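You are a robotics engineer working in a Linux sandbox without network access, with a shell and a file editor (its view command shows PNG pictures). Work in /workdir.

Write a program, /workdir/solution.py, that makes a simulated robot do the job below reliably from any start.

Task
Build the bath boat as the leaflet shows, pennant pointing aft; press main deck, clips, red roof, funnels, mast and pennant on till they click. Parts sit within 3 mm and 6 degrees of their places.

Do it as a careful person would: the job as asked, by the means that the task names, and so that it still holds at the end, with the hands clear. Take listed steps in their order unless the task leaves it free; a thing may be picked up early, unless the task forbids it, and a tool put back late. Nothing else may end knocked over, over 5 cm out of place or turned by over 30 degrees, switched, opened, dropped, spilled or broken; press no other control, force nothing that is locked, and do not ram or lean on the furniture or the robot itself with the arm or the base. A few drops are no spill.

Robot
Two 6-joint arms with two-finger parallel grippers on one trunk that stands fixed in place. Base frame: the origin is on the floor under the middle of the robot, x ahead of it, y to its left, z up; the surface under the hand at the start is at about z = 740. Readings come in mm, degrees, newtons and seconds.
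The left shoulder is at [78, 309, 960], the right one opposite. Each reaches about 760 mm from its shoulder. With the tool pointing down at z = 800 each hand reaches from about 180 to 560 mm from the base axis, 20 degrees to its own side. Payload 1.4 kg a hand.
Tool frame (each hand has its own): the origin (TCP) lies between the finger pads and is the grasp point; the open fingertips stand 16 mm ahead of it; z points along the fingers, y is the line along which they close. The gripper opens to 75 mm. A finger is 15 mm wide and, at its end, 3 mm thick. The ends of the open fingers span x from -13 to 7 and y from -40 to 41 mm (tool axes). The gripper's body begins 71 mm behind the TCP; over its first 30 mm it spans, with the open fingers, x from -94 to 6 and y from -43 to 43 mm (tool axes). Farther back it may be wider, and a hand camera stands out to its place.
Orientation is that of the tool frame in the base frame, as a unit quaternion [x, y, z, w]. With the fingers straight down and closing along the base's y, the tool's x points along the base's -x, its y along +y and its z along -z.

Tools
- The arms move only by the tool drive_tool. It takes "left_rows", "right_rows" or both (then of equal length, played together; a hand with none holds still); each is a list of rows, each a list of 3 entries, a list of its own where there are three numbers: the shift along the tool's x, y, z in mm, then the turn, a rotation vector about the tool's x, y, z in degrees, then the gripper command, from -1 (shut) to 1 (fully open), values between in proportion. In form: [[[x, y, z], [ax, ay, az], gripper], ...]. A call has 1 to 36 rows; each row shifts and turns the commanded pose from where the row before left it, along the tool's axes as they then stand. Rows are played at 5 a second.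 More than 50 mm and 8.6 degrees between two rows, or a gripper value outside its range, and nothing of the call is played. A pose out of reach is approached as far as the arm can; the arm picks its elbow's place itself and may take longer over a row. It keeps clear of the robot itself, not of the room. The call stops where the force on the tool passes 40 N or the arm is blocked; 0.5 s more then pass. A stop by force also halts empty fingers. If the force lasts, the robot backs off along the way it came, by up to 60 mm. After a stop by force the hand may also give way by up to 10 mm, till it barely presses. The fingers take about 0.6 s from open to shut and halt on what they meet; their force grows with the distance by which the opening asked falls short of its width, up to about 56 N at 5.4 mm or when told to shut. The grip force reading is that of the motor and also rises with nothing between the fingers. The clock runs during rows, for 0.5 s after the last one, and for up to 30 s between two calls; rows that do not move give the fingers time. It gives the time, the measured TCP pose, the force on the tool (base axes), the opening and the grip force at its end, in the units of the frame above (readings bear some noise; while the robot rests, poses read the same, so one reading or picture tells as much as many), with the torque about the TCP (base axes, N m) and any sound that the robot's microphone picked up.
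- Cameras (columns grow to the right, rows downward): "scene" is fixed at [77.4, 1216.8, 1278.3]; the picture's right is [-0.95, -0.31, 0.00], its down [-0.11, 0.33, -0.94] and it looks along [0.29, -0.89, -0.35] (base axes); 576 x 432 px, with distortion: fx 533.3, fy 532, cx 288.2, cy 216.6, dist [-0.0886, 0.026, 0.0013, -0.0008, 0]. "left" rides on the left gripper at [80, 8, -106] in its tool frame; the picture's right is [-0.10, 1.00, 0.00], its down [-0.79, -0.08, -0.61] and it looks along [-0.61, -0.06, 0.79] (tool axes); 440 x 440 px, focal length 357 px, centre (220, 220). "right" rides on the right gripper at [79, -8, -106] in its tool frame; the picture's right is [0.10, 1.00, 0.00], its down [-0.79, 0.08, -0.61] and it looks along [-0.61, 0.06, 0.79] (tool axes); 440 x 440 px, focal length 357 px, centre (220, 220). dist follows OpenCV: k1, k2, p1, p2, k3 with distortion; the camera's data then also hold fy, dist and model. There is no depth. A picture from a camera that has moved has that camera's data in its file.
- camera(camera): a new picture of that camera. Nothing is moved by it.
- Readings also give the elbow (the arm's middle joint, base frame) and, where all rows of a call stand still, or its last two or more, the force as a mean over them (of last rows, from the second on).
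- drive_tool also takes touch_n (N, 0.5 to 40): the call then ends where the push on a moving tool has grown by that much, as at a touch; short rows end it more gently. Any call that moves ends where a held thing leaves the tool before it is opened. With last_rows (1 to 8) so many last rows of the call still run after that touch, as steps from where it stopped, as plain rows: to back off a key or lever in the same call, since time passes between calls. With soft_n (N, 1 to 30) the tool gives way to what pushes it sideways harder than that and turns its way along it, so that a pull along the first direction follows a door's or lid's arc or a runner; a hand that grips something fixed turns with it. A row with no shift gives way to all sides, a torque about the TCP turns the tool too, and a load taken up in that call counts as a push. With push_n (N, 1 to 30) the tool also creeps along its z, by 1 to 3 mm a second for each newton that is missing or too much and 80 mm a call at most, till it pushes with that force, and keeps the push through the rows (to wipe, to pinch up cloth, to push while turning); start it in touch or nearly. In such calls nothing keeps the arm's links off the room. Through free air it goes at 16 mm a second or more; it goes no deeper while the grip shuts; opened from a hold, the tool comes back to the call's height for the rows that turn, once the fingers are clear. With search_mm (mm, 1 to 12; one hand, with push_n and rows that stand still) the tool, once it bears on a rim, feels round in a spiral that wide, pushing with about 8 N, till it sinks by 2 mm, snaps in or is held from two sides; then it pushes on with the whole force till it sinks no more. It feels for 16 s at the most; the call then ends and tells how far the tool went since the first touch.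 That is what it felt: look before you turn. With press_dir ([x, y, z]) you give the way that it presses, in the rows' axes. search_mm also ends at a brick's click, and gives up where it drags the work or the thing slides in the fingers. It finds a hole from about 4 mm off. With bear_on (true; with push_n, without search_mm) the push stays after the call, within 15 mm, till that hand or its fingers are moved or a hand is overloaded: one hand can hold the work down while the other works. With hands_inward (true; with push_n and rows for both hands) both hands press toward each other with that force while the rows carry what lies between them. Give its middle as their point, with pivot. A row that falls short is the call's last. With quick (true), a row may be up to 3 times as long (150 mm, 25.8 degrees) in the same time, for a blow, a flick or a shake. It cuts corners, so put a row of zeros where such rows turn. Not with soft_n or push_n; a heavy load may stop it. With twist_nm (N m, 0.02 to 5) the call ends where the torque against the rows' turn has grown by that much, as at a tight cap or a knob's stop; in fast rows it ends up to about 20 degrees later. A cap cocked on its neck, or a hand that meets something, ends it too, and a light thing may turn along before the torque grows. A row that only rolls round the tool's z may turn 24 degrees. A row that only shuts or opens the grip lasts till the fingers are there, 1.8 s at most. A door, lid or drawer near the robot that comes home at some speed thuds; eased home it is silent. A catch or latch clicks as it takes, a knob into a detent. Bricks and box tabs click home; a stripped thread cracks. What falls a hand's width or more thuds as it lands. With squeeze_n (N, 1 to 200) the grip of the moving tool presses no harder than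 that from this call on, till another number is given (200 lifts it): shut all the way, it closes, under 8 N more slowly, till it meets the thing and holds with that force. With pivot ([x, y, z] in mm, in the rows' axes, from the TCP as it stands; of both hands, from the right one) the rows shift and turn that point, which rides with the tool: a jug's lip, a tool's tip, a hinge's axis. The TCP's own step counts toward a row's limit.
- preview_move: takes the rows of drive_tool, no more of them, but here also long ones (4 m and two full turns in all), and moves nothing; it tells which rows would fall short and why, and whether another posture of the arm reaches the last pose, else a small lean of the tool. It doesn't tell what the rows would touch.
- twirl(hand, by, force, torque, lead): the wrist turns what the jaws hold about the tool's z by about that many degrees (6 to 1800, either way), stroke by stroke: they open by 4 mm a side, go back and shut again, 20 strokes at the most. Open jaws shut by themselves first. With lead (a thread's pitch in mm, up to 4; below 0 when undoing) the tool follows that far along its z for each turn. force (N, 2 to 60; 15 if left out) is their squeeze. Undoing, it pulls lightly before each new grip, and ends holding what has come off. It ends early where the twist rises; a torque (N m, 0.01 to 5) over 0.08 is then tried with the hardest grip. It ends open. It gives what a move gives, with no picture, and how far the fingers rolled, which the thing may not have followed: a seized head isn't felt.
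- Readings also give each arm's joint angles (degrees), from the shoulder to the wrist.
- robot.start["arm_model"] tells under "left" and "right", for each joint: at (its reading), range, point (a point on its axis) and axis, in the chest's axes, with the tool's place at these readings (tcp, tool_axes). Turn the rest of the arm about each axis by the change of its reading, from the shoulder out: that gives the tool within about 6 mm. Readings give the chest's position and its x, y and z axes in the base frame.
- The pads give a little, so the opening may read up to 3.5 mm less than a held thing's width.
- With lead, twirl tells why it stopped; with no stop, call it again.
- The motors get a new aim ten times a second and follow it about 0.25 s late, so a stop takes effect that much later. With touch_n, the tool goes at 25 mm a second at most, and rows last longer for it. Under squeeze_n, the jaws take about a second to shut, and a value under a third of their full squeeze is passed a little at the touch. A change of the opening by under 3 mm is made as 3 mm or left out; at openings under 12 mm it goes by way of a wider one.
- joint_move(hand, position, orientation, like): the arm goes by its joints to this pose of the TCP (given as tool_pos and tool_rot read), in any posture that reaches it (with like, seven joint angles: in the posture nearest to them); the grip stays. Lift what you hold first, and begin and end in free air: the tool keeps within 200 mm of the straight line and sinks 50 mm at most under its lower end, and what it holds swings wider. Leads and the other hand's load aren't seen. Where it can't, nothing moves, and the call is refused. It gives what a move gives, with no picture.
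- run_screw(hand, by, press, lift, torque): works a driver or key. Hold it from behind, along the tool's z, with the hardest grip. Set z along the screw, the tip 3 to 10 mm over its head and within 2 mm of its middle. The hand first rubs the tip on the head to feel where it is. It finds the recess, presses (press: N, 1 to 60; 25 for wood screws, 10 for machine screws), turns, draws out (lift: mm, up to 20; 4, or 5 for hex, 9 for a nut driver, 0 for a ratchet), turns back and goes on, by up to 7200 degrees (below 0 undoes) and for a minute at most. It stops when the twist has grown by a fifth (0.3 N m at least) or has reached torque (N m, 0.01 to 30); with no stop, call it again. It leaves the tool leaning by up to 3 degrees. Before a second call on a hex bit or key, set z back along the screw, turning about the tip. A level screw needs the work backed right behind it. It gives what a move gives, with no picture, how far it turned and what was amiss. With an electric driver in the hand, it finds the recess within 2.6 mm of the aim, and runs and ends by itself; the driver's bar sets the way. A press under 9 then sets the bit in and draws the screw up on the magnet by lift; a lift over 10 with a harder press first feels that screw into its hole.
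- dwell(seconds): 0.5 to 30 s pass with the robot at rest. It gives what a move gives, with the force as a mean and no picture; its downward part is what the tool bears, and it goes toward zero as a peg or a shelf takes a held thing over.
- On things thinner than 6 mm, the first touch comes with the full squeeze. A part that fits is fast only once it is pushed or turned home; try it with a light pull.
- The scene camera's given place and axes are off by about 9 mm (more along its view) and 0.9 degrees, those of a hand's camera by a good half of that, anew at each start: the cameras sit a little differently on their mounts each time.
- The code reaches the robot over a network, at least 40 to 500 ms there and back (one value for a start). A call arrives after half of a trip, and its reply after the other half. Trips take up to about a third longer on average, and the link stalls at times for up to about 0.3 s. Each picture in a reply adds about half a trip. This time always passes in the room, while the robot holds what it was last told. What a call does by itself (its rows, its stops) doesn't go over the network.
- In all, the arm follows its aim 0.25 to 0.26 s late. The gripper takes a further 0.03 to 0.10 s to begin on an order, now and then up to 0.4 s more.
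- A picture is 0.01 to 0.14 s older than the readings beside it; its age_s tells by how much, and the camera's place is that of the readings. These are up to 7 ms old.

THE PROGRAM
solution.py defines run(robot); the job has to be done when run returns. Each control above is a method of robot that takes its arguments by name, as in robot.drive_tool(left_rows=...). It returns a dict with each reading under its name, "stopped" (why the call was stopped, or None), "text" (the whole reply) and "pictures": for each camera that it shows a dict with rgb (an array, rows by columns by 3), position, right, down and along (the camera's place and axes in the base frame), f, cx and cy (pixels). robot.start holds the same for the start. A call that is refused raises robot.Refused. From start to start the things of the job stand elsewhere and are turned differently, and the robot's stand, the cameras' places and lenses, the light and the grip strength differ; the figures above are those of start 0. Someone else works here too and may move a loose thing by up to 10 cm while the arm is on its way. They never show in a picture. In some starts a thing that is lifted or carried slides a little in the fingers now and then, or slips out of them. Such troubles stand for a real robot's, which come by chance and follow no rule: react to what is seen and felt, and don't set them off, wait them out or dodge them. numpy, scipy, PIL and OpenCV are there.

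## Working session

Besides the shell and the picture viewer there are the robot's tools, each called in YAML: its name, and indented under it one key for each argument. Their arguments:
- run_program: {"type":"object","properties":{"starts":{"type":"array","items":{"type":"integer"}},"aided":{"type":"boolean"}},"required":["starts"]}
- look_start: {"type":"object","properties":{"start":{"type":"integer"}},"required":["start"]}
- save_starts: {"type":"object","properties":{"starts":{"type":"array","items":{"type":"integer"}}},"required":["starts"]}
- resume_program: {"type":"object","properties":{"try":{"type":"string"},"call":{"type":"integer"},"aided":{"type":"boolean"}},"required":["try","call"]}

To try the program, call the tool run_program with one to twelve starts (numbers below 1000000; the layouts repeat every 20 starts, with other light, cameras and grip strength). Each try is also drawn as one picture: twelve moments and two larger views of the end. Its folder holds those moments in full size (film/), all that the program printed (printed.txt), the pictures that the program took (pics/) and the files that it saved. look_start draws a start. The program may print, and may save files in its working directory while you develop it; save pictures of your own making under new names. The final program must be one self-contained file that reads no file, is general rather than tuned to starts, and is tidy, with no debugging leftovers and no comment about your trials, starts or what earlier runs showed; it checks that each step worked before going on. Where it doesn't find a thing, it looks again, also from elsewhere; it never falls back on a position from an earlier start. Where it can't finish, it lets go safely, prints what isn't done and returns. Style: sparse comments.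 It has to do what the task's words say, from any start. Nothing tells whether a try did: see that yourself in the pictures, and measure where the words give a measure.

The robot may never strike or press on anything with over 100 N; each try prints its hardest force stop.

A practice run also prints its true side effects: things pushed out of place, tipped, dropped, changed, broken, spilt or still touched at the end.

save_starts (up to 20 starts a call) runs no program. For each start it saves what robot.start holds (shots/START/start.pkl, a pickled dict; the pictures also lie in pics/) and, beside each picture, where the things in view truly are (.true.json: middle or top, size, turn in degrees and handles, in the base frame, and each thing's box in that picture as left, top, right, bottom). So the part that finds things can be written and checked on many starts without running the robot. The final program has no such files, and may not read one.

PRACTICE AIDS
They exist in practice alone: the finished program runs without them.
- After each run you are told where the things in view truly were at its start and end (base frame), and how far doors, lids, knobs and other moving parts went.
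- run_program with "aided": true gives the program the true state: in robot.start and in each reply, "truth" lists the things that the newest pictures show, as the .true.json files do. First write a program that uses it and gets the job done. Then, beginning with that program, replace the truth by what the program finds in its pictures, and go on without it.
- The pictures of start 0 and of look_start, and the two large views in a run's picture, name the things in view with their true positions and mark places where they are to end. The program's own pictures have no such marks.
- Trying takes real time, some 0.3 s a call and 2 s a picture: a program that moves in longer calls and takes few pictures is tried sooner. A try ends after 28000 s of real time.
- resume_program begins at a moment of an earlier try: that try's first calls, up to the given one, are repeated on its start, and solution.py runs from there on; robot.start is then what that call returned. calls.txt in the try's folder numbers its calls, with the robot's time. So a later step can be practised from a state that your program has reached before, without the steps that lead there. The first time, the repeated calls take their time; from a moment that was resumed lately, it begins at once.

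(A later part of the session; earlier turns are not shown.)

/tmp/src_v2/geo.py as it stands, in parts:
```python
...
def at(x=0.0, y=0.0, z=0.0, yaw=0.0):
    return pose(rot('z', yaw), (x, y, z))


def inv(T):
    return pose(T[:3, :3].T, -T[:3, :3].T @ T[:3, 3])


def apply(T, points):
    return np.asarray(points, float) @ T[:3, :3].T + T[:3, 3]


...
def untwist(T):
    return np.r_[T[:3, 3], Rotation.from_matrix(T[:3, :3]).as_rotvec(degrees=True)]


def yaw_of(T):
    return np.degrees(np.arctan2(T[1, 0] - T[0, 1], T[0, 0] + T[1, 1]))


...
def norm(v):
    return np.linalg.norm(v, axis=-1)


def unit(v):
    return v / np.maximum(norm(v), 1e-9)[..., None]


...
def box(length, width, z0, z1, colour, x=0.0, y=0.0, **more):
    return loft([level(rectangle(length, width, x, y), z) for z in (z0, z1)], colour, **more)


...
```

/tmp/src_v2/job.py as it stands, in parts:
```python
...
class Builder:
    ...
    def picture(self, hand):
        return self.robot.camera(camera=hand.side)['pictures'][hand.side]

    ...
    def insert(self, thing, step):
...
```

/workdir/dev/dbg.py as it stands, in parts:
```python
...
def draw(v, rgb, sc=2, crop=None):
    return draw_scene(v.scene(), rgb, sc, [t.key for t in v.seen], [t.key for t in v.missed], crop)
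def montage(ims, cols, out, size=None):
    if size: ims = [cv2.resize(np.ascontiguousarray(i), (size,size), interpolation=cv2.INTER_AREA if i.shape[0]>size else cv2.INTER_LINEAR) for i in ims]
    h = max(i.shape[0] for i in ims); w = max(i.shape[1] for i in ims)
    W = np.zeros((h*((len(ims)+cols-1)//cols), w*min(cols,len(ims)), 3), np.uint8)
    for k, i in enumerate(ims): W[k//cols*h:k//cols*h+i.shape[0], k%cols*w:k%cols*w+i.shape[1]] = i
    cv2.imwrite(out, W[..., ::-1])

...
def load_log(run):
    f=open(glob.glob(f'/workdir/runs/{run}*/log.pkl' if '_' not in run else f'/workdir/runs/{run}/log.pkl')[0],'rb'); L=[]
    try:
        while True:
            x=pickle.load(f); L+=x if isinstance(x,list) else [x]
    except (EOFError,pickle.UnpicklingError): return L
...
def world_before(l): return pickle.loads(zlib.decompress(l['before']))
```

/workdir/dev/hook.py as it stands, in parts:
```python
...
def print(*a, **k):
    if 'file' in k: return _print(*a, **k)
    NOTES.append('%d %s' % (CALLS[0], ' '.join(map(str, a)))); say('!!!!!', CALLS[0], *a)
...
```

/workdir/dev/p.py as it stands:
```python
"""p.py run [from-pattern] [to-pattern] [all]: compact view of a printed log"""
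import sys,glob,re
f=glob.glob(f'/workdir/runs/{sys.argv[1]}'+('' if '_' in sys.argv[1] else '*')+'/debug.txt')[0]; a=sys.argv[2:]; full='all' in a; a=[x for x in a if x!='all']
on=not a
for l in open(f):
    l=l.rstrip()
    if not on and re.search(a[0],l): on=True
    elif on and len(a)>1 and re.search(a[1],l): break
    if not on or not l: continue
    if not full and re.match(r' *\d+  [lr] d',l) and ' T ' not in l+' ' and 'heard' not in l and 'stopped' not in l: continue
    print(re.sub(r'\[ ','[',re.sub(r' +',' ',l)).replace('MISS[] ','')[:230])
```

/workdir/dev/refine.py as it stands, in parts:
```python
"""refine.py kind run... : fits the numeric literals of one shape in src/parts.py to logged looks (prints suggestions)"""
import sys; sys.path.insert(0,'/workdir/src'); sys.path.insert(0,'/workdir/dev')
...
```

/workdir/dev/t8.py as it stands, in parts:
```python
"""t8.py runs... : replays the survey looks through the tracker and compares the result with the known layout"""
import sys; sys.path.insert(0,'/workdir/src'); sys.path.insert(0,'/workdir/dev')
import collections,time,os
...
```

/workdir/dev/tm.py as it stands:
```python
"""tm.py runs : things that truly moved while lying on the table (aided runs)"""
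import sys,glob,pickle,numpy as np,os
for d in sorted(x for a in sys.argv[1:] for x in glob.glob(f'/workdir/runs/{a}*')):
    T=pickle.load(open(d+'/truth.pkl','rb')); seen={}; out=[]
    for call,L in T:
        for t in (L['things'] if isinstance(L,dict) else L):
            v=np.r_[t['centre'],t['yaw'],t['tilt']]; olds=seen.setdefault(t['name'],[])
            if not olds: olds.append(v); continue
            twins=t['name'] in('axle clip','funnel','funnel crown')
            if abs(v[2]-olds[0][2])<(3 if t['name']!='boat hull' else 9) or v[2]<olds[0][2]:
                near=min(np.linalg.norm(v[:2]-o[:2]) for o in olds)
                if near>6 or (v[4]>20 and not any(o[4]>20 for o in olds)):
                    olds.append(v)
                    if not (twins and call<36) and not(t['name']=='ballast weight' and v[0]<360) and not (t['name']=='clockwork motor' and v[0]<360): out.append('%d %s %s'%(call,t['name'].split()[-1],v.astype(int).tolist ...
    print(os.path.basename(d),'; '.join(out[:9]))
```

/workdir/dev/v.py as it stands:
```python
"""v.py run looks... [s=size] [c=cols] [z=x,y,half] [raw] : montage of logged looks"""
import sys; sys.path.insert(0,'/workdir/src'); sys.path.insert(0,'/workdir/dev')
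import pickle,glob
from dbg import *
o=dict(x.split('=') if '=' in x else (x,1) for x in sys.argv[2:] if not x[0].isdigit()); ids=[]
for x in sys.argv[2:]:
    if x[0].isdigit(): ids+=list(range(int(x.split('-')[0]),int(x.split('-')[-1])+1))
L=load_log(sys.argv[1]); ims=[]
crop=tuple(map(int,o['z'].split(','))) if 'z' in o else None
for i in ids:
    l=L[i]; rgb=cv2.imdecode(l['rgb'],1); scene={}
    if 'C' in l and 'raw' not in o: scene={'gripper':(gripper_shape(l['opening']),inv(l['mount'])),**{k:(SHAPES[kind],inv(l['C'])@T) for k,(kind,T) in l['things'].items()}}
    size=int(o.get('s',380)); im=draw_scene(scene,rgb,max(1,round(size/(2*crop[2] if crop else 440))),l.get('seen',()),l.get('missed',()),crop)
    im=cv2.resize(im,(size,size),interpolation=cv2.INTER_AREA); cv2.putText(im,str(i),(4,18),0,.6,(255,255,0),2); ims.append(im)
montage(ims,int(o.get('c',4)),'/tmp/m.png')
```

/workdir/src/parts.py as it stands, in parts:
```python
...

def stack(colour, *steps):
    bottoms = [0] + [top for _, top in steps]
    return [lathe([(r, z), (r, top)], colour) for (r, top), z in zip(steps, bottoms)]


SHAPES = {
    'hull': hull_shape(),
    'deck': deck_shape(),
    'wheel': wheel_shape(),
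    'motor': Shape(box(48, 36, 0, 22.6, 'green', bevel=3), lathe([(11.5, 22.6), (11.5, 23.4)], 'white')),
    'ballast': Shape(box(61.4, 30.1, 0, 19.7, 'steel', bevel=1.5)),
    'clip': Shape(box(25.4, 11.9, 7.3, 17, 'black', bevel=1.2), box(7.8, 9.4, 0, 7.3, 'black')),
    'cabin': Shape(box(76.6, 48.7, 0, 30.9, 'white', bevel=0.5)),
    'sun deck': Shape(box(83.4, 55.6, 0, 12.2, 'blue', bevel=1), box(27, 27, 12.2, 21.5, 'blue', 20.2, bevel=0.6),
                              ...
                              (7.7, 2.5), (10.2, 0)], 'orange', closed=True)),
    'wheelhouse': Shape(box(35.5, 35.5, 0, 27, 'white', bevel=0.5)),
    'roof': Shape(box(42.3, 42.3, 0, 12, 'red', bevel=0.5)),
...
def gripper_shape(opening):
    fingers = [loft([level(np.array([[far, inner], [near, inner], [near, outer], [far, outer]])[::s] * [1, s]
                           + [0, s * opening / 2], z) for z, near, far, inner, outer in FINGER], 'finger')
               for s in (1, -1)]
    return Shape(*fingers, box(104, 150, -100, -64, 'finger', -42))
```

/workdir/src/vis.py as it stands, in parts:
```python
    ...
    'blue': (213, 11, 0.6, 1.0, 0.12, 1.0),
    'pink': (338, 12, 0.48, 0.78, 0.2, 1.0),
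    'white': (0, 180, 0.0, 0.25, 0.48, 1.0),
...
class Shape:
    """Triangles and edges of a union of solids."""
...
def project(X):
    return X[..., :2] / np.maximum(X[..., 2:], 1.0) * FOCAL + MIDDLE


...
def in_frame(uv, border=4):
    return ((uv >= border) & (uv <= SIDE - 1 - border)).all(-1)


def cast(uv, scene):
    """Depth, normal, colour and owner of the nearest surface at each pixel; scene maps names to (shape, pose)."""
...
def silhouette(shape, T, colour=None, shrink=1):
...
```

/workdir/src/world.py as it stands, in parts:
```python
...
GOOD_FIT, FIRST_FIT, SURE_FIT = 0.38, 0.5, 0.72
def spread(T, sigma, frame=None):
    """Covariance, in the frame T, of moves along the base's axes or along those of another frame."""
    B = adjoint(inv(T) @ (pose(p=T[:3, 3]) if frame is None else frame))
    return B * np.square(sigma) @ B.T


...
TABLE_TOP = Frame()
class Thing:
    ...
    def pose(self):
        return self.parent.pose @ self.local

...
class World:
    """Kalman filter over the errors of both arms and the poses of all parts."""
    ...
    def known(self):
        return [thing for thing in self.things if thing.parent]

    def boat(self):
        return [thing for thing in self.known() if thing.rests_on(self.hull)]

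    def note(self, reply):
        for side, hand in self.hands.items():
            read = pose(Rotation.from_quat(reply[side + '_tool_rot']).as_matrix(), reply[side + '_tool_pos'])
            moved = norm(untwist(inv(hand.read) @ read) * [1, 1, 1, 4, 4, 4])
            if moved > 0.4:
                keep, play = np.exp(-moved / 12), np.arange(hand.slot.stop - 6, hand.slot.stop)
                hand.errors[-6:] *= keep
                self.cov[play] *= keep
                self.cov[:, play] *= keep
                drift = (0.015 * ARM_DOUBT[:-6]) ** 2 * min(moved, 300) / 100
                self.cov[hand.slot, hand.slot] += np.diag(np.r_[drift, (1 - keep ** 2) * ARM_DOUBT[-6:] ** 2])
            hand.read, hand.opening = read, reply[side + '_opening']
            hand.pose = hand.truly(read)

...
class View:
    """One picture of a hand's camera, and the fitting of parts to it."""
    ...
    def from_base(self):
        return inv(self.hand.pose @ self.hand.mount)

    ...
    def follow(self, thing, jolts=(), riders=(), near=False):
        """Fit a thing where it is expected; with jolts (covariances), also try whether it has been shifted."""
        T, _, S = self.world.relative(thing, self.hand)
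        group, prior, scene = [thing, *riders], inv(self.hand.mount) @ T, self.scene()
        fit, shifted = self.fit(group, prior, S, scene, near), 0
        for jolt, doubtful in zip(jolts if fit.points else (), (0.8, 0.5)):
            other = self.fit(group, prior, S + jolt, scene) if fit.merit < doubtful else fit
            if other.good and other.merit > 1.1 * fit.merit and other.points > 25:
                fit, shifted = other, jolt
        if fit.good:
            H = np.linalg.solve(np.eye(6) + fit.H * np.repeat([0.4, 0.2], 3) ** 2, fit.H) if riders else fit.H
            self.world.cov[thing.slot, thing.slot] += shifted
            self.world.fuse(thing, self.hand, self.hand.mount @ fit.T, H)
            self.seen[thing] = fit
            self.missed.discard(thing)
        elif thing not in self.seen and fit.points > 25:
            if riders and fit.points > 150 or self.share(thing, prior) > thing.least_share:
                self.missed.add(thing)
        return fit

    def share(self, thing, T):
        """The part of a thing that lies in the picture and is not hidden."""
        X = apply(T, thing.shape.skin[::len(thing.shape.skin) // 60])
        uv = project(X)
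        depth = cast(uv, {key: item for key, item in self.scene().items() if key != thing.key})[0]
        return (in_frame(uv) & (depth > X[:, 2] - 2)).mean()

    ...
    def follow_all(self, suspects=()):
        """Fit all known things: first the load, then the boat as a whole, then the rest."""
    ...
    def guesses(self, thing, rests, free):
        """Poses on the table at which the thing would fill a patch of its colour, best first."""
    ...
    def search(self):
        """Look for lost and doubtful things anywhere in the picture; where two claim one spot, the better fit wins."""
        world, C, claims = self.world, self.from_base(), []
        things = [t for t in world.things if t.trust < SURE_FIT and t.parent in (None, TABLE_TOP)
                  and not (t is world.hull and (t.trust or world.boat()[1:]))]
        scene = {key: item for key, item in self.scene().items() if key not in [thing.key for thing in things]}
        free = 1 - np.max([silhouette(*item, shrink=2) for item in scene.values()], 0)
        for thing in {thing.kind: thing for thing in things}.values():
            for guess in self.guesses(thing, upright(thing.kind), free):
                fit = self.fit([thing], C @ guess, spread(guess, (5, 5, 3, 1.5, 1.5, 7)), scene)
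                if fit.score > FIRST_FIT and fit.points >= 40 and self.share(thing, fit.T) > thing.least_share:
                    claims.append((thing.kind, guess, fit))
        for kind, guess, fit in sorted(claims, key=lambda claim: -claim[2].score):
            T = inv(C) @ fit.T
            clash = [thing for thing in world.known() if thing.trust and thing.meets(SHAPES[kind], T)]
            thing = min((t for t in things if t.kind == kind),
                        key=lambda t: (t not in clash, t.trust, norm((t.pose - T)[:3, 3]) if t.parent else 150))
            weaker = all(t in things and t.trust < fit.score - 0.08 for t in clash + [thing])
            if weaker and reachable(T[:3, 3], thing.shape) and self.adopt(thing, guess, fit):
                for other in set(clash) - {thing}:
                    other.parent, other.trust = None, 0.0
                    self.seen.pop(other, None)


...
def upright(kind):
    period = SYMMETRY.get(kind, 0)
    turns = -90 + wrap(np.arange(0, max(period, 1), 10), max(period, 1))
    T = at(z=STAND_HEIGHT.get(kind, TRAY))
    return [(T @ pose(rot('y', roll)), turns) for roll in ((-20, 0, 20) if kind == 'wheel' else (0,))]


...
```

View /tmp/m.png

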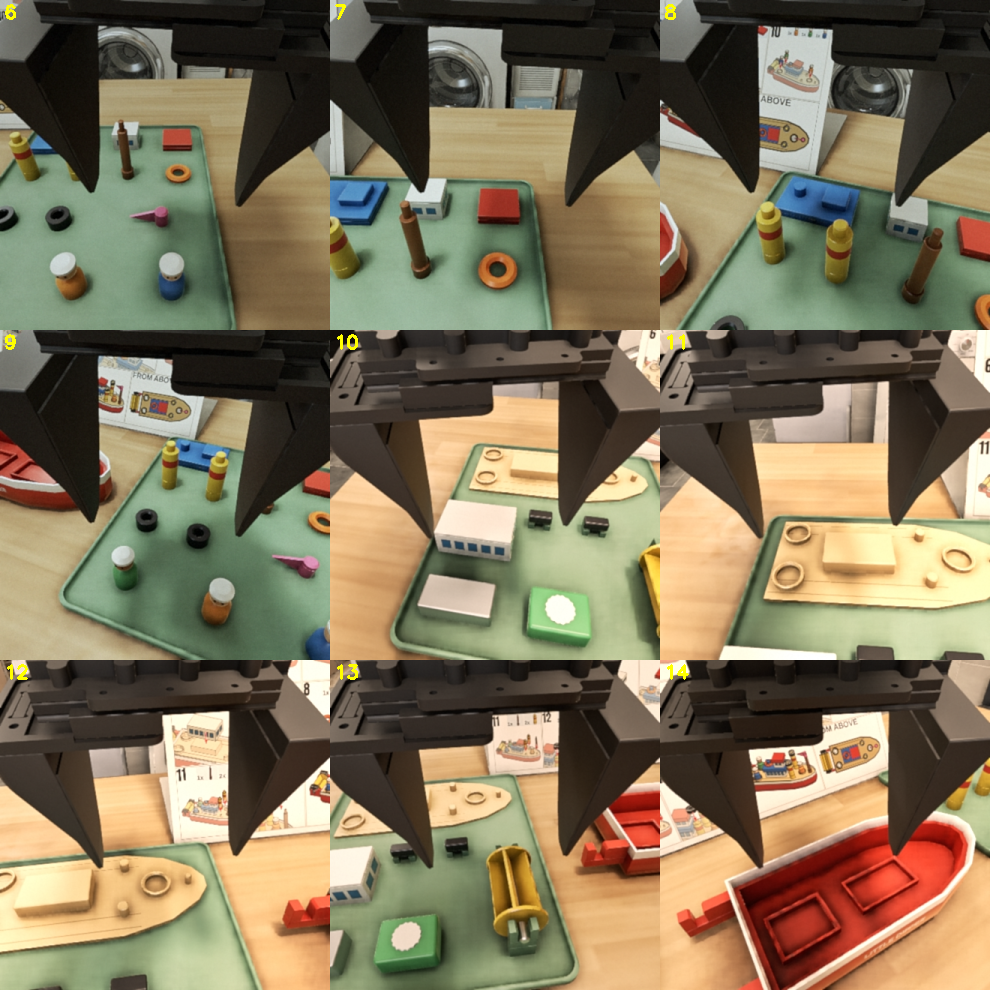

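```bash
cd /workdir; export OMP_NUM_THREADS=1 OPENBLAS_NUM_THREADS=1; cat > /tmp/d1.py <<'EOF'
import sys; sys.path.insert(0,'/workdir/src'); sys.path.insert(0,'/workdir/dev')
from dbg import *
np.set_printoptions(precision=1,suppress=True,linewidth=200)
run=sys.argv[1]; n=int(sys.argv[2]); kinds=sys.argv[3].split(',')
W=World()
for i,l in enumerate(load_log(run)[:n+1]):
    if 'C' not in l: continue
    B=world_before(l); h=W.hands[l['side']]; b=B.hands[l['side']]; h.mount=b.mount
    W.note({k:v for s,x in B.hands.items() for k,v in ((s+'_tool_rot',Rotation.from_matrix(x.read[:3,:3]).as_quat()),(s+'_tool_pos',x.read[:3,3]),(s+'_opening',x.opening))})
    v=View(W,h,cv2.imdecode(l['rgb'],1)); v.follow_all()
    if i<n: v.search()
self=v; world=W; C=v.from_base()
print([(t.key,round(t.trust,2),t.pose[:2,3]) for t in W.known()])
things = [t for t in world.things if t.trust < SURE_FIT and t.parent in (None, TABLE_TOP) and not (t is world.hull and (t.trust or world.boat()[1:]))]
scene = {key: item for key, item in self.scene().items() if key not in [thing.key for thing in things]}
free = 1 - np.max([silhouette(*item, shrink=2) for item in scene.values()], 0)
ims=[]
for k in kinds:
    thing=[t for t in W.things if t.kind==k][-1]
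    for guess in self.guesses(thing, upright(thing.kind), free):
        fit = self.fit([thing], C @ guess, spread(guess, (5, 5, 3, 1.5, 1.5, 7)), scene)
        print(k,guess[:3,3],round(yaw_of(guess)),'%.2f'%fit.score,fit.points,'%.2f'%self.share(thing, fit.T),(inv(C)@fit.T)[:3,3])
    ims.append(np.repeat((v.picture.like[thing.shape.colours[0]]*255).astype(np.uint8)[::-1,::-1,None],3,2))
montage([cv2.imdecode(l['rgb'],1)[::-1,::-1]]+ims,3,'/tmp/m.png')
EOF
python3 /tmp/d1.py 016_start0 9 crown; python3 /tmp/d1.py 016_start0 8 wheelhouse,ballast
```

```text
[('ballast 2', np.float64(0.59), array([ 669.7, -262.7])), ('clip 5', 0.0, array([ 493.6, -152.1])), ('clip 6', 0.0, array([ 493.7, -208.7])), ('sun deck 8', np.float64(0.83), array([ 648.1, -162.9])), ('life ring 9', np.float64(0.78), array([ 575.9, -334.3])), ('roof 11', np.float64(0.83), array([ 651.1, -333.4])), ('orange sailor 12', np.float64(0.65), array([ 427.4, -240.2])), ('blue sailor 14', np.float64(0.62), array([ 428.5, -326. ])), ('mast 15', np.float64(0.79), array([ 575. , -268.8])), ('funnel 16', np.float64(0.72), array([ 573.9, -143.4])), ('funnel 17', np.float64(0.78), array([ 574.6, -203.7])), ('pennant 18', np.float64(0.59), array([ 500.9, -314.8])), ('crown 19', np.float64(0.77), array([ 499.5, -204.3]))]
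crown [ 497.7 -144.9  744.6] -90 0.94 90 0.39 [ 499.  -144.1  744.6]
crown [ 489.1 -211.7  744.6] -90 0.90 95 0.22 [ 498.1 -204.7  746.4]
crown [ 400.3 -245.4  744.6] -90 0.13 136 0.90 [ 401.3 -242.5  744.8]
crown [ 413.6 -253.9  744.6] -90 0.18 137 0.72 [ 418.7 -249.6  745. ]
[('ballast 2', 0.0, array([ 658. , -242.3])), ('clip 5', np.float64(0.53), array([ 493.6, -152.3])), ('clip 6', np.float64(0.51), array([ 493.9, -208.8])), ('sun deck 8', np.float64(0.82), array([ 648.1, -162.7])), ('life ring 9', np.float64(0.78), array([ 576.7, -334.3])), ('roof 11', np.float64(0.9), array([ 651.9, -333.1])), ('orange sailor 12', np.float64(0.61), array([ 427.7, -240.6])), ('blue sailor 14', np.float64(0.64), array([ 429.2, -326.3])), ('mast 15', np.float64(0.77), array([ 575.5, -268.9])), ('funnel 16', np.float64(0.63), array([ 573.8, -143.5])), ('pennant 18', np.float64(0.6), array([ 501.6, -315. ])), ('crown 19', np.float64(0.61), array([ 499.7, -204.3]))]
wheelhouse [ 670.4 -259.9  744.6] -90 0.56 109 0.38 [ 661.  -259.3  741.3]
wheelhouse [ 666.3 -261.7  744.6] -120 0.42 113 0.47 [ 656.4 -262.2  740.9]
wheelhouse [ 667.5 -258.4  744.6] -60 0.33 140 0.44 [ 658.7 -262.2  741. ]
ballast [ 665.8 -258.8  744.6] -180 0.59 98 0.77 [ 669.1 -262.1  745.7]
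ballast [ 664.6 -262.   744.6] -10 0.58 97 0.75 [ 669.  -262.4  745.7]
ballast [ 654.1 -264.1  744.6] -150 0.35 137 0.84 [ 660.4 -260.6  746.4]
ballast [ 654.1 -264.1  744.6] -40 0.33 173 1.00 [ 656.2 -268.9  745. ]
```

View /tmp/m.png

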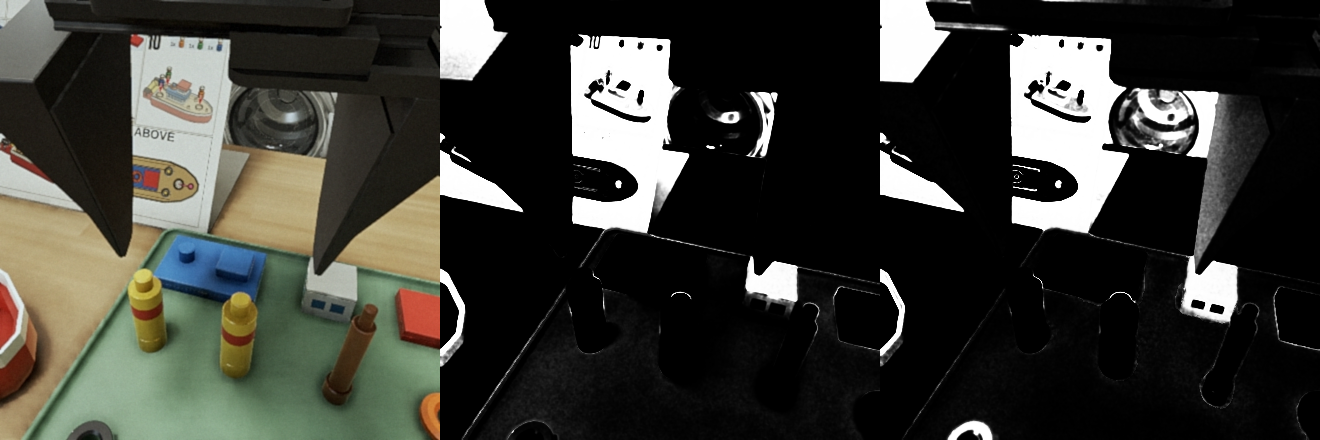

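```bash
cd /workdir; export OMP_NUM_THREADS=1 OPENBLAS_NUM_THREADS=1; cat > /tmp/d2.py <<'EOF'
import sys; sys.path.insert(0,'/workdir/src'); sys.path.insert(0,'/workdir/dev')
from dbg import *
# rectify the side faces of a box from the best-facing looks
def faces(kind,L,Wd,H,runs):
    out={}
    for run in runs:
        for i,l in enumerate(load_log(run)):
            if 'C' not in l: continue
            for k,(kd,T) in l['things'].items():
                if kd!=kind or l['seen'].get(k,0)<0.7: continue
                M=inv(l['C'])@T; eye=inv(M)[:3,3]
                sc={'gripper':(gripper_shape(l['opening']),inv(l['mount'])),**{kk:(SHAPES[a],inv(l['C'])@TT) for kk,(a,TT) in l['things'].items()}}
                for f,(yaw,half,ln) in enumerate(((0,L/2,Wd),(90,Wd/2,L),(180,L/2,Wd),(270,Wd/2,L))):
                    F=at(yaw=yaw); n=F[:3,0]; c=n*half+[0,0,H/2]; v=eye-c; q=unit(v)@n/norm(v)*100
                    if q<0.02: continue
                    u,z=np.meshgrid(np.linspace(-ln/2,ln/2,12),np.linspace(1,H-1,6)); X=apply(M@F,np.c_[np.full(u.size,half),u.ravel(),z.ravel()])
                    d=cast(project(X),sc)[0]; vis=((d>X[:,2]-3)&in_frame(project(X))).mean(); q*=vis**3
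                    if q>out.get(f,(0,))[0]:
                        u,z=np.meshgrid(np.arange(-45,45,1/6),np.arange(H+4,-4,-1/6)); uv=project(apply(M@F,np.stack([np.full(u.shape,half),u,z],-1)))
                        out[f]=(q,cv2.remap(cv2.imdecode(l['rgb'],1),uv.astype(np.float32),None,cv2.INTER_CUBIC),run,i)
    ims=[]
    for f in sorted(out):
        q,im,run,i=out[f]; print(kind,f,round(q,2),run,i)
        for x in range(-40,41,10): im[:6,int((x+45)*6)]=(255,0,0)
        for z in range(0,int(H)+1,5): im[min(int((H+4-z)*6),len(im)-1),:10]=(255,0,0)
        ims.append(im)
    return ims
R=['016_start1','016_start5','016_start0','014_start0']
montage(faces('wheelhouse',35.5,35.5,27,R)+faces('cabin',76.6,48.7,30.9,R),2,'/tmp/m.png')
EOF
python3 /tmp/d2.py
```

```text
wheelhouse 0 0.2 016_start0 86
wheelhouse 2 0.16 016_start0 77
wheelhouse 3 0.7 014_start0 72
cabin 0 0.16 016_start1 55
cabin 2 0.52 014_start0 53
cabin 3 0.54 016_start1 74
```

View /tmp/m.png

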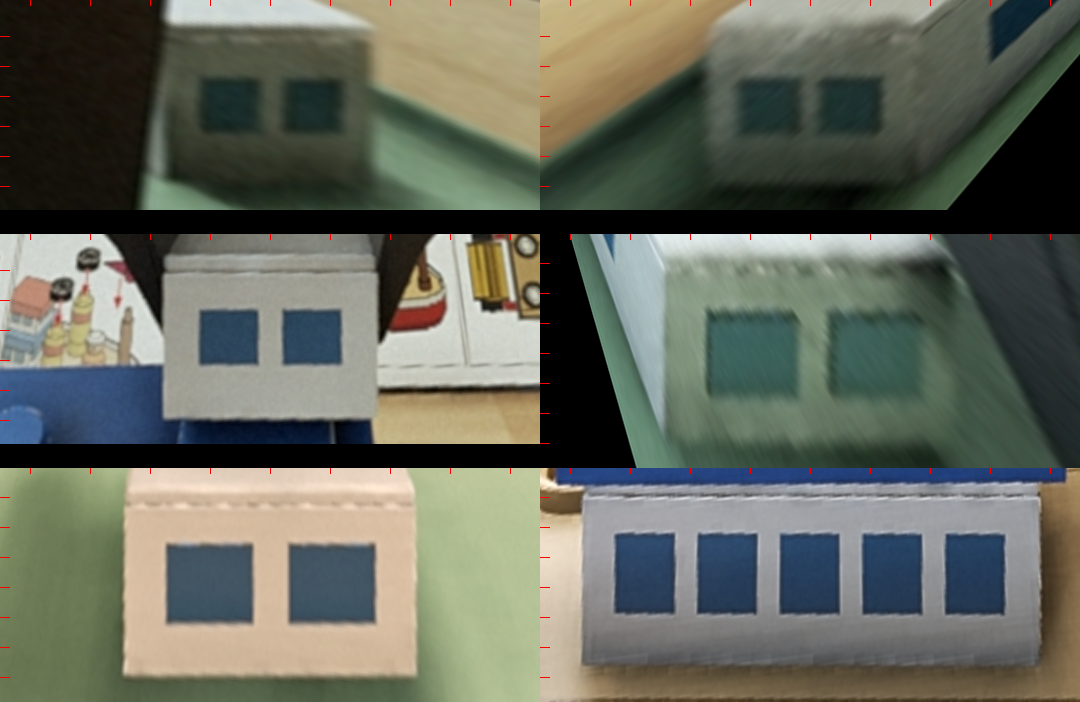

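```bash
cd /workdir; export OMP_NUM_THREADS=1 OPENBLAS_NUM_THREADS=1; python3 - <<'EOF'
import re
p='src/vis.py'; s=open(p).read()
s=s.replace("""    'pink': (338""","""    'glass': (198, 22, 0.3, 0.9, 0.1, 0.7),
    'pink': (338""")
open(p,'w').write(s)
p='src/parts.py'; s=open(p).read()
s=s.replace('''def stack(colour''','''def house_shape(length, width, height, sill, lintel, side_panes, end_panes):
    """Panes are given as their width and the places of their middles."""
    return Shape(box(length, width, 0, height, 'white', bevel=0.5),
                 *[box(side_panes[0], width + 0.2, sill, lintel, 'glass', x=x) for x in side_panes[1]],
                 *[box(length + 0.2, end_panes[0], sill, lintel, 'glass', y=y) for y in end_panes[1]])


def stack(colour''')
s=s.replace("Shape(box(76.6, 48.7, 0, 30.9, 'white', bevel=0.5))","house_shape(76.6, 48.7, 30.9, 9.4, 22.6, (9.9, np.arange(-2, 3) * 13.75), (14.4, (-10.2, 10.2)))")
s=s.replace("Shape(box(35.5, 35.5, 0, 27, 'white', bevel=0.5))","house_shape(35.5, 35.5, 27, 9.2, 18.3, *[(9.8, (-6.9, 6.9))] * 2)")
open(p,'w').write(s)
p='src/world.py'; s=open(p).read()
s=s.replace("self.share(thing, prior) > thing.least_share","self.share(thing, prior, scene) > thing.least_share")
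s=s.replace("def share(self, thing, T):","def share(self, thing, T, scene):")
s=s.replace("{key: item for key, item in self.scene().items() if key != thing.key}","{key: item for key, item in scene.items() if key != thing.key}")
s=s.replace("self.share(thing, fit.T) > thing.least_share","self.share(thing, fit.T, scene) > thing.least_share")
open(p,'w').write(s)
EOF
sed -i 's/self.share(thing, fit.T)/self.share(thing, fit.T,scene)/' /tmp/d1.py; python3 /tmp/d1.py 016_start0 8 wheelhouse,ballast | tail -8; cat dev/refine.py | head -40; python3 dev/t8.py 015 016
```

```text
[('clip 5', np.float64(0.53), array([ 493.7, -152.2])), ('clip 6', np.float64(0.51), array([ 493.9, -208.8])), ('sun deck 8', np.float64(0.81), array([ 648.1, -162.8])), ('life ring 9', np.float64(0.78), array([ 576.5, -334.3])), ('wheelhouse 10', np.float64(0.77), array([ 650.2, -257.9])), ('roof 11', np.float64(0.9), array([ 651.7, -333.2])), ('orange sailor 12', np.float64(0.61), array([ 427.7, -240.5])), ('blue sailor 14', np.float64(0.64), array([ 429.1, -326.2])), ('mast 15', np.float64(0.76), array([ 575.5, -268.9])), ('funnel 16', np.float64(0.63), array([ 573.9, -143.6])), ('pennant 18', np.float64(0.6), array([ 501.5, -315. ])), ('crown 19', np.float64(0.61), array([ 499.7, -204.3]))]
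"""refine.py kind run... : fits the numeric literals of one shape in src/parts.py to logged looks (prints suggestions)"""
import sys; sys.path.insert(0,'/workdir/src'); sys.path.insert(0,'/workdir/dev')
import pickle,glob,ast,re
from dbg import *
import parts
kind=sys.argv[1]; runs=[a for a in sys.argv[2:] if '=' not in a]; opt=dict(a.split('=') for a in sys.argv[2:] if '=' in a)
src=open('/workdir/src/parts.py').read(); tree=ast.parse(src)
D=next(n for n in tree.body if isinstance(n,ast.Assign) and getattr(n.targets[0],'id','')=='SHAPES').value
expr=next(v for k,v in zip(D.keys,D.values) if k.value==kind)
fn=next((n for n in tree.body if isinstance(n,ast.FunctionDef) and isinstance(expr,ast.Call) and getattr(expr.func,'id','')==n.name),None)
node=fn or expr
lits=[n for n in ast.walk(node) if isinstance(n,ast.Constant) and type(n.value) in (int,float) and n.value!=0]
lits.sort(key=lambda n:(n.lineno,n.col_offset))
def build():
    ns=dict(vars(parts))
    if fn: exec(compile(ast.fix_missing_locations(ast.Module([fn],[])),'x','exec'),ns)
    return eval(compile(ast.Expression(expr),'x','eval'),ns)
S0=build(); groups={}
for n in lits:
    v=n.value; n.value=v+0.01
    try:
        S=build(); ok=S.V.shape==S0.V.shape and (np.abs(S.V-S0.V).max()<0.025 and np.abs(S.V-S0.V).max()>0.002 or np.abs(S.bevel-S0.bevel).max()>0)
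    except Exception: ok=False
    n.value=v
    if ok: groups.setdefault(v,[]).append(n)
G=list(groups.values()); x0=np.array(list(groups),float); x=x0.copy()
def shape_at(x):
    for g,v in zip(G,x):
        for n in g: n.value=float(v)
    return build()
looks=[]
for r in runs:
    for i,l in enumerate(load_log(r)):
        if 'C' not in l: continue
        for k,(kd,T) in l['things'].items():
            if kd==kind or (kind.endswith('sailor') and kd.endswith('sailor') and 0):
                X=apply(inv(l['C'])@T,S0.skin[::20]); vis=in_frame(project(X))&(X[:,2]>30)
                if vis.mean()>(0.25 if S0.radius>100 else 0.8) and X[vis,2].mean()<float(opt.get('far',260)): looks.append((r,i,l,k))
rng=np.random.default_rng(0); looks=[looks[i] for i in sorted(rng.permutation(len(looks))[:int(opt.get('n',45))])]
views=[]
ballast        ok  20 (min 0.66 p50 0.74) miss  0 
blue sailor    ok  20 (min 0.58 p50 0.71) miss  0 
cabin          ok  20 (min 0.60 p50 0.91) miss  0 
clip           ok  37 (min 0.54 p50 0.78) miss  3 16_2 16_5 16_5 FALSE 16_2 0.54 [529. 384.] -55 FALSE 16_5 0.64 [480. 323.] -88 FALSE 16_5 0.54 [480. 378.] -96
crown          ok  40 (min 0.74 p50 0.87) miss  0 
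deck           ok  19 (min 0.78 p50 0.88) miss  1 16_5
funnel         ok  38 (min 0.70 p50 0.87) miss  2 15_35 16_4
green sailor   ok  20 (min 0.63 p50 0.75) miss  0 
hull           ok  20 (min 0.71 p50 0.81) miss  0 
life ring      ok  20 (min 0.67 p50 0.84) miss  0 
mast           ok  20 (min 0.68 p50 0.86) miss  0 
motor          ok  19 (min 0.76 p50 0.84) miss  1 16_5
orange sailor  ok  20 (min 0.55 p50 0.73) miss  0 
pennant        ok  20 (min 0.72 p50 0.86) miss  0 
roof           ok  20 (min 0.77 p50 0.87) miss  0 
sun deck       ok  20 (min 0.80 p50 0.88) miss  0 
wheel          ok  19 (min 0.61 p50 0.68) miss  1 16_5
wheelhouse     ok  20 (min 0.73 p50 0.84) miss  0 
miss 8 false 3 ok 412 cpu/run 14
```

```bash
cd /workdir; export OMP_NUM_THREADS=1 OPENBLAS_NUM_THREADS=1; python3 dev/t8.py 016_start5 v=1 | head -9 | cut -c1-260; python3 /tmp/d1.py 016_start5 10 motor | cut -c1-1500;  python3 /tmp/d1.py 016_start4 9 funnel | cut -c1-300; python3 /tmp/d1.py 015_start35 9 funnel | cut -c1-300; python3 dev/v.py 016_start5 10-14 raw s=330 c=3
```

```text
6 crown:94 mast :89 roof :94 life :79 penna:81 funne:77 orang:69 blue :65 wheel:73 MISS []
7 mast :77 wheel:79 roof :95 life :76 sun d:82 funne:75 MISS []
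8 sun d:86 mast :75 wheel:93 funne:82 funne:82 roof :87 MISS []
9 sun d:86 mast :92 orang:73 funne:84 penna:86 funne:81 roof :86 crown:86 life :79 blue :73 crown:93 hull :83 green:70 MISS []
10 clip :81 cabin:93 clip :87 motor:83 balla:79 MISS ['deck 3']
11 deck :91 MISS []
12 hull :85 deck :88 MISS []
13 clip :66 clip :59 MISS ['hull 0', 'deck 3', 'motor 1']
14 hull :81 funne:92 funne:94 MISS []
[('hull 0', np.float64(0.84), array([515.9,  49.3])), ('sun deck 8', np.float64(0.85), array([ 644.5, -172.6])), ('life ring 9', np.float64(0.79), array([ 570.1, -342.7])), ('wheelhouse 10', np.float64(0.86), array([ 645. , -267.6])), ('roof 11', np.float64(0.87), array([ 645. , -342.7])), ('orange sailor 12', np.float64(0.72), array([ 423.1, -247.2])), ('green sailor 13', np.float64(0.71), array([ 423.2, -161.8])), ('blue sailor 14', np.float64(0.71), array([ 423. , -332.8])), ('mast 15', np.float64(0.86), array([ 570.4, -277.4])), ('funnel 16', np.float64(0.8), array([ 570.6, -152.1])), ('funnel 17', np.float64(0.82), array([ 570.4, -212.3])), ('pennant 18', np.float64(0.83), array([ 495.3, -322.5])), ('crown 19', np.float64(0.9), array([ 495.5, -212. ])), ('crown 20', np.float64(0.94), array([ 495.8, -151.8]))]
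motor [434.9 374.2 744.6] -90 0.74 274 1.00 [433.7 374.  745.2]
motor [432.2 374.  744.6] -60 0.51 273 1.00 [433.2 373.9 745.7]
motor [434.1 371.6 744.6] -120 0.43 278 1.00 [432.1 373.8 746.6]
motor [433.6 374.1 744.6] -150 0.42 311 1.00 [432.8 373.8 745.8]
[('clip 5', np.float64(0.53), array([ 495.8, -158.5])), ('clip 6', np.float64(0.58), array([ 496.7, -217.4])), ('sun deck 8', np.float64(0.8), array([ 651.8, -172.5])), ('life ring 9', np.float64(0.85), array([ 578. , -342.7])), ('wheelhouse 10', np.float64(0.89), array([ 652.7, -267.4])), ('roof 11
funnel [ 578.5 -210.6  744.6] -90 0.92 149 1.00 [ 578.1 -212.1  744.6]
[('ballast 2', 0.0, array([ 641.1, -278.2])), ('clip 5', 0.0, array([ 483.5, -164.4])), ('sun deck 8', np.float64(0.81), array([ 636.9, -178.3])), ('life ring 9', np.float64(0.81), array([ 562.3, -348.5])), ('wheelhouse 10', np.float64(0.82), array([ 637.4, -273.3])), ('roof 11', np.float64(0.86), a
funnel [ 565.5 -217.3  744.6] -90 0.88 153 1.00 [ 563.1 -217.8  744.6]Exception ignored on flushing sys.stdout:
BrokenPipeError: [Errno 32] Broken pipe
```

View /tmp/m.png

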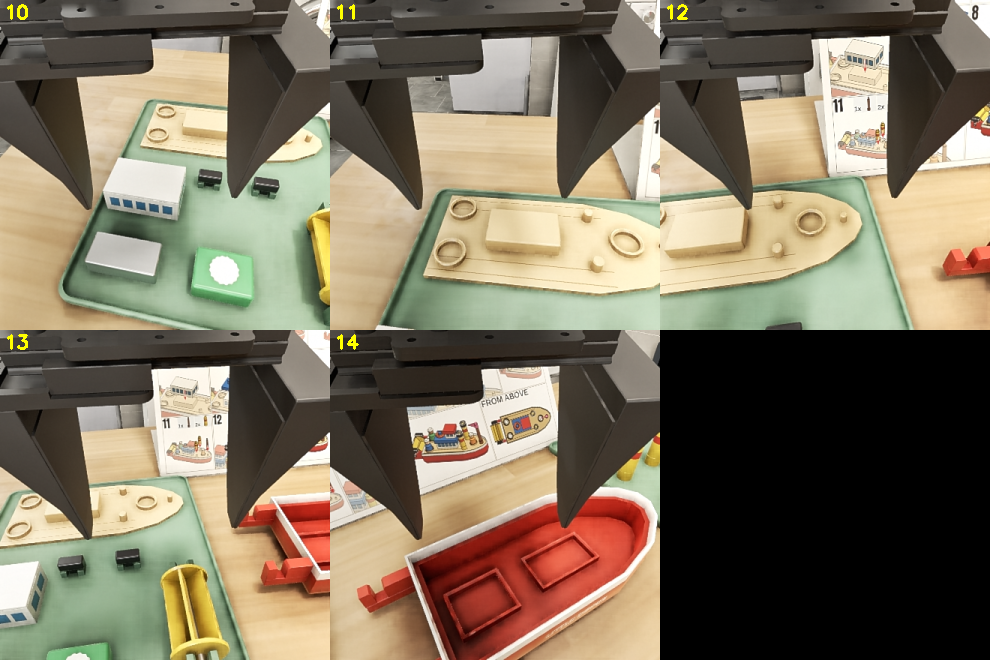

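```bash
cd /workdir; export OMP_NUM_THREADS=1 OPENBLAS_NUM_THREADS=1; cat > /tmp/d3.py <<'EOF'
import sys; sys.path.insert(0,'/workdir/src'); sys.path.insert(0,'/workdir/dev')
from dbg import *
np.set_printoptions(precision=1,suppress=True,linewidth=200)
run=sys.argv[1]; a,n=int(sys.argv[2]),int(sys.argv[3])
W=World(); ims=[]
_f=World.fuse
def fuse(self,thing,hand,seen,H):
    p=hand.pose; q=thing.pose; _f(self,thing,hand,seen,H)
    if i>=a: print('    ',thing.key,'hand',untwist(inv(p)@hand.pose),'thing',untwist(inv(q)@thing.pose),thing.pose[:3,3])
World.fuse=fuse
for i,l in enumerate(load_log(run)[:n+1]):
    if 'C' not in l: continue
    B=world_before(l); h=W.hands[l['side']]; b=B.hands[l['side']]; h.mount=b.mount
    W.note({k:v for s,x in B.hands.items() for k,v in ((s+'_tool_rot',Rotation.from_matrix(x.read[:3,:3]).as_quat()),(s+'_tool_pos',x.read[:3,3]),(s+'_opening',x.opening))})
    rgb=cv2.imdecode(l['rgb'],1); v=View(W,h,rgb); v.follow_all(); v.search()
    if i>=a: print(i,' '.join('%s:%d/%d/%d'%(t.key[:5],f.score*100,f.strain,f.points) for t,f in v.seen.items()),'MISS',[t.key for t in v.missed], h.errors[:9]); ims.append(draw(v,rgb,1))
montage(ims,3,'/tmp/m.png')
EOF
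python3 /tmp/d3.py 016_start5 10 14; python3 dev/tm.py 016
```

```text
     clip 5 hand [ 3.6 -0.3  3.5 -0.   1.1 -0.1] thing [  0.3 -11.1   0.    0.    0.    0.1] [538.3 333.4 747. ]
     cabin 7 hand [ 8.7 -0.5 -3.3 -0.1  2.7 -0.2] thing [  5.3 -15.6   0.    0.2   0.   -0.4] [488.5 454.  744.6]
     clip 6 hand [ 0.1  0.  -0.1 -0.   0.1  0. ] thing [-0.7 -0.3  0.   0.   0.   1.1] [519.9 389.6 747. ]
     motor 1 hand [ 0.6 -0.  -0.1 -0.   0.2 -0. ] thing [ 0.2 -1.2  0.1  0.2  0.1  0.9] [412.1 367.  744.7]
     ballast 2 hand [ 0.3  0.3 -0.3 -0.2  0.2  0. ] thing [-0.2 -0.8  0.   0.2 -0.1 -0.2] [409.3 452.7 744.6]
10 clip :81/0/87 cabin:93/3/314 clip :87/0/73 motor:83/0/280 balla:79/0/218 MISS ['deck 3'] [-0.   0.2  0.1  3.5 -0.3 -0.2  3.8  0.1  0.7]
     deck 3 hand [-0.9  0.5 -0.6 -0.1 -0.3  0.5] thing [-0.6  1.4  0.  -0.1 -0.1 -0.4] [617.5 363.9 744.6]
11 deck :91/0/504 MISS [] [-0.   0.3  0.2  3.4 -0.4  0.2  3.8  0.1  0.6]
     hull 0 hand [-2.1 -0.2  0.   0.1 -0.   0.5] thing [-0.8 -1.9 -0.   0.  -0.   0.2] [514.   50.2 739.9]
     deck 3 hand [ 0.9 -1.1  1.9 -0.   0.3 -0.6] thing [-0.6  1.7  0.   0.1 -0.1  0.7] [620.9 363.9 744.6]
12 hull :85/0/62 deck :88/2/374 MISS [] [-0.1  0.4 -0.   3.5 -0.4 -0.1  5.1  0.5  0.8]
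     clip 5 hand [-0.2 -0.  -0.2 -0.  -0.1  0. ] thing [-0.1  0.8 -0.  -0.  -0.   1.4] [476.2 322.6 747. ]
     clip 6 hand [-0.1  0.  -0.1 -0.  -0.   0. ] thing [-0.4  0.6 -0.   0.  -0.   3.2] [475.5 377.2 747. ]
13 clip :66/0/83 clip :59/0/98 MISS ['deck 3', 'motor 1', 'hull 0'] [-0.1  0.4 -0.1  3.5 -0.4 -0.   5.   0.5  0.9]
     hull 0 hand [-4.   3.5  0.3 -0.5 -0.1  0.8] thing [-1.3 -2.2  0.1 -0.1 -0.2 -0.3] [511.3  51.3 740.1]
     funnel 16 hand [ 0.   0.1  0.  -0.   0.   0. ] thing [-0. -0.  0.  0. -0. -0.] [ 567.4 -149.3  744.6]
     funnel 17 hand [-0.  0. -0. -0. -0. -0.] thing [ 0. -0.  0. -0. -0.  0.] [ 567.4 -209.4  744.8]
14 hull :81/11/860 funne:92/0/45 funne:94/0/28 MISS [] [-0.1  0.5 -0.4  4.1 -0.8  0.8  8.6 -1.2 -0.3]
016_start0 48 hull [319, 16, 762, -90, 0]; 209 wheel [320, 146, 768, -90, 90]; 530 hull [326, 29, 762, -91, 0]; 530 wheel [327, 155, 770, -91, 90]; 543 hull [337, 42, 762, -92, 0]; 543 wheel [341, 168, 770, -92, 90]
016_start1 44 hull [323, 18, 762, -90, 0]; 141 wheel [328, 144, 770, -90, 89]; 267 hull [330, 17, 762, -90, 0]; 353 hull [336, 20, 762, -90, 0]; 353 wheel [337, 147, 770, -90, 90]; 497 hull [339, 27, 762, -89, 0]; 497 wheel [336, 154, 770, -89, 90]
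016_start2 50 hull [334, 20, 762, -90, 0]; 52 hull [379, 56, 762, -89, 0]; 63 hull [360, 56, 764, -87, 2]; 80 hull [351, 54, 762, -86, 0]; 88 hull [367, 59, 762, -86, 0]; 96 hull [358, 70, 762, -88, 0]; 116 hull [347, 75, 762, -89, 0]; 162 hull [344, 85, 762, -89, 0]; 181 wheel [329, 216, 777, -67, 54]
016_start3 48 hull [330, 12, 762, -90, 0]; 117 wheel [333, 137, 770, -90, 89]
016_start4 36 hull [466, 69, 762, -92, 0]; 38 hull [437, 78, 762, -92, 0]; 58 hull [323, 20, 762, -91, 0]; 151 wheel [329, 147, 770, -91, 89]; 177 cabin [426, 494, 760, -105, 0]; 177 clip [512, 412, 756, -97, 3]; 177 clip [504, 352, 756, -98, 0]; 180 wheel [654, 471, 777, -160, 98]; 180 cabin [414, 492, 760, -120, 0]
016_start5 45 hull [329, 20, 762, -90, 0]; 140 wheel [331, 144, 770, -90, 89]
016_start6 44 hull [330, 16, 762, -90, 0]; 114 wheel [332, 144, 770, -91, 89]
016_start7 45 hull [329, 16, 762, -89, 0]; 108 wheel [327, 145, 768, -89, 90]
```

```bash
cd /workdir; export OMP_NUM_THREADS=1 OPENBLAS_NUM_THREADS=1; python3 dev/p.py 016_start5 'LOOK#11 ' 'LOOK#15' all
```

```text
 28 LOOK#11 l deck:86 FOUND['deck 3'] 1.6s
 29 l d[8.5 -120.3 2.5] e[-2. -0.3 -1.3] F[-3 0 -1] o75.2
 30 LOOK#12 l hull:85 deck:86 0.2s
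 31 l d[-146.7 2.5 6.1] e[1.6 0.2 2.8] F[3 0 0] o75.2
 32 LOOK#13 l clip:65 MISS['deck 3', 'clip 6', 'motor 1', 'hull 0'] MOVED['clip 5[-45.3 -7.7 0. ]'] 3.4s
 33 l d[74.3 -193.3 -2.8] e[1. 1.1 0.2] F[-6 3 -1] o75.2
 34 LOOK#14 l hull:80 funne:91 funne:94 FOUND['hull 0'] 1.3s
 grasp hull 0 left yaw -2 pitch 10 spin 0 at [-98.6 0. 33. ] gap 27.4 thing [511.1 51.7 740. ] -92.0 tilt 0 0.0s
 35 l d[19. 46.4 -50.3] e[-2. -1.2 0. ] F[6 -3 1] o75.2
```

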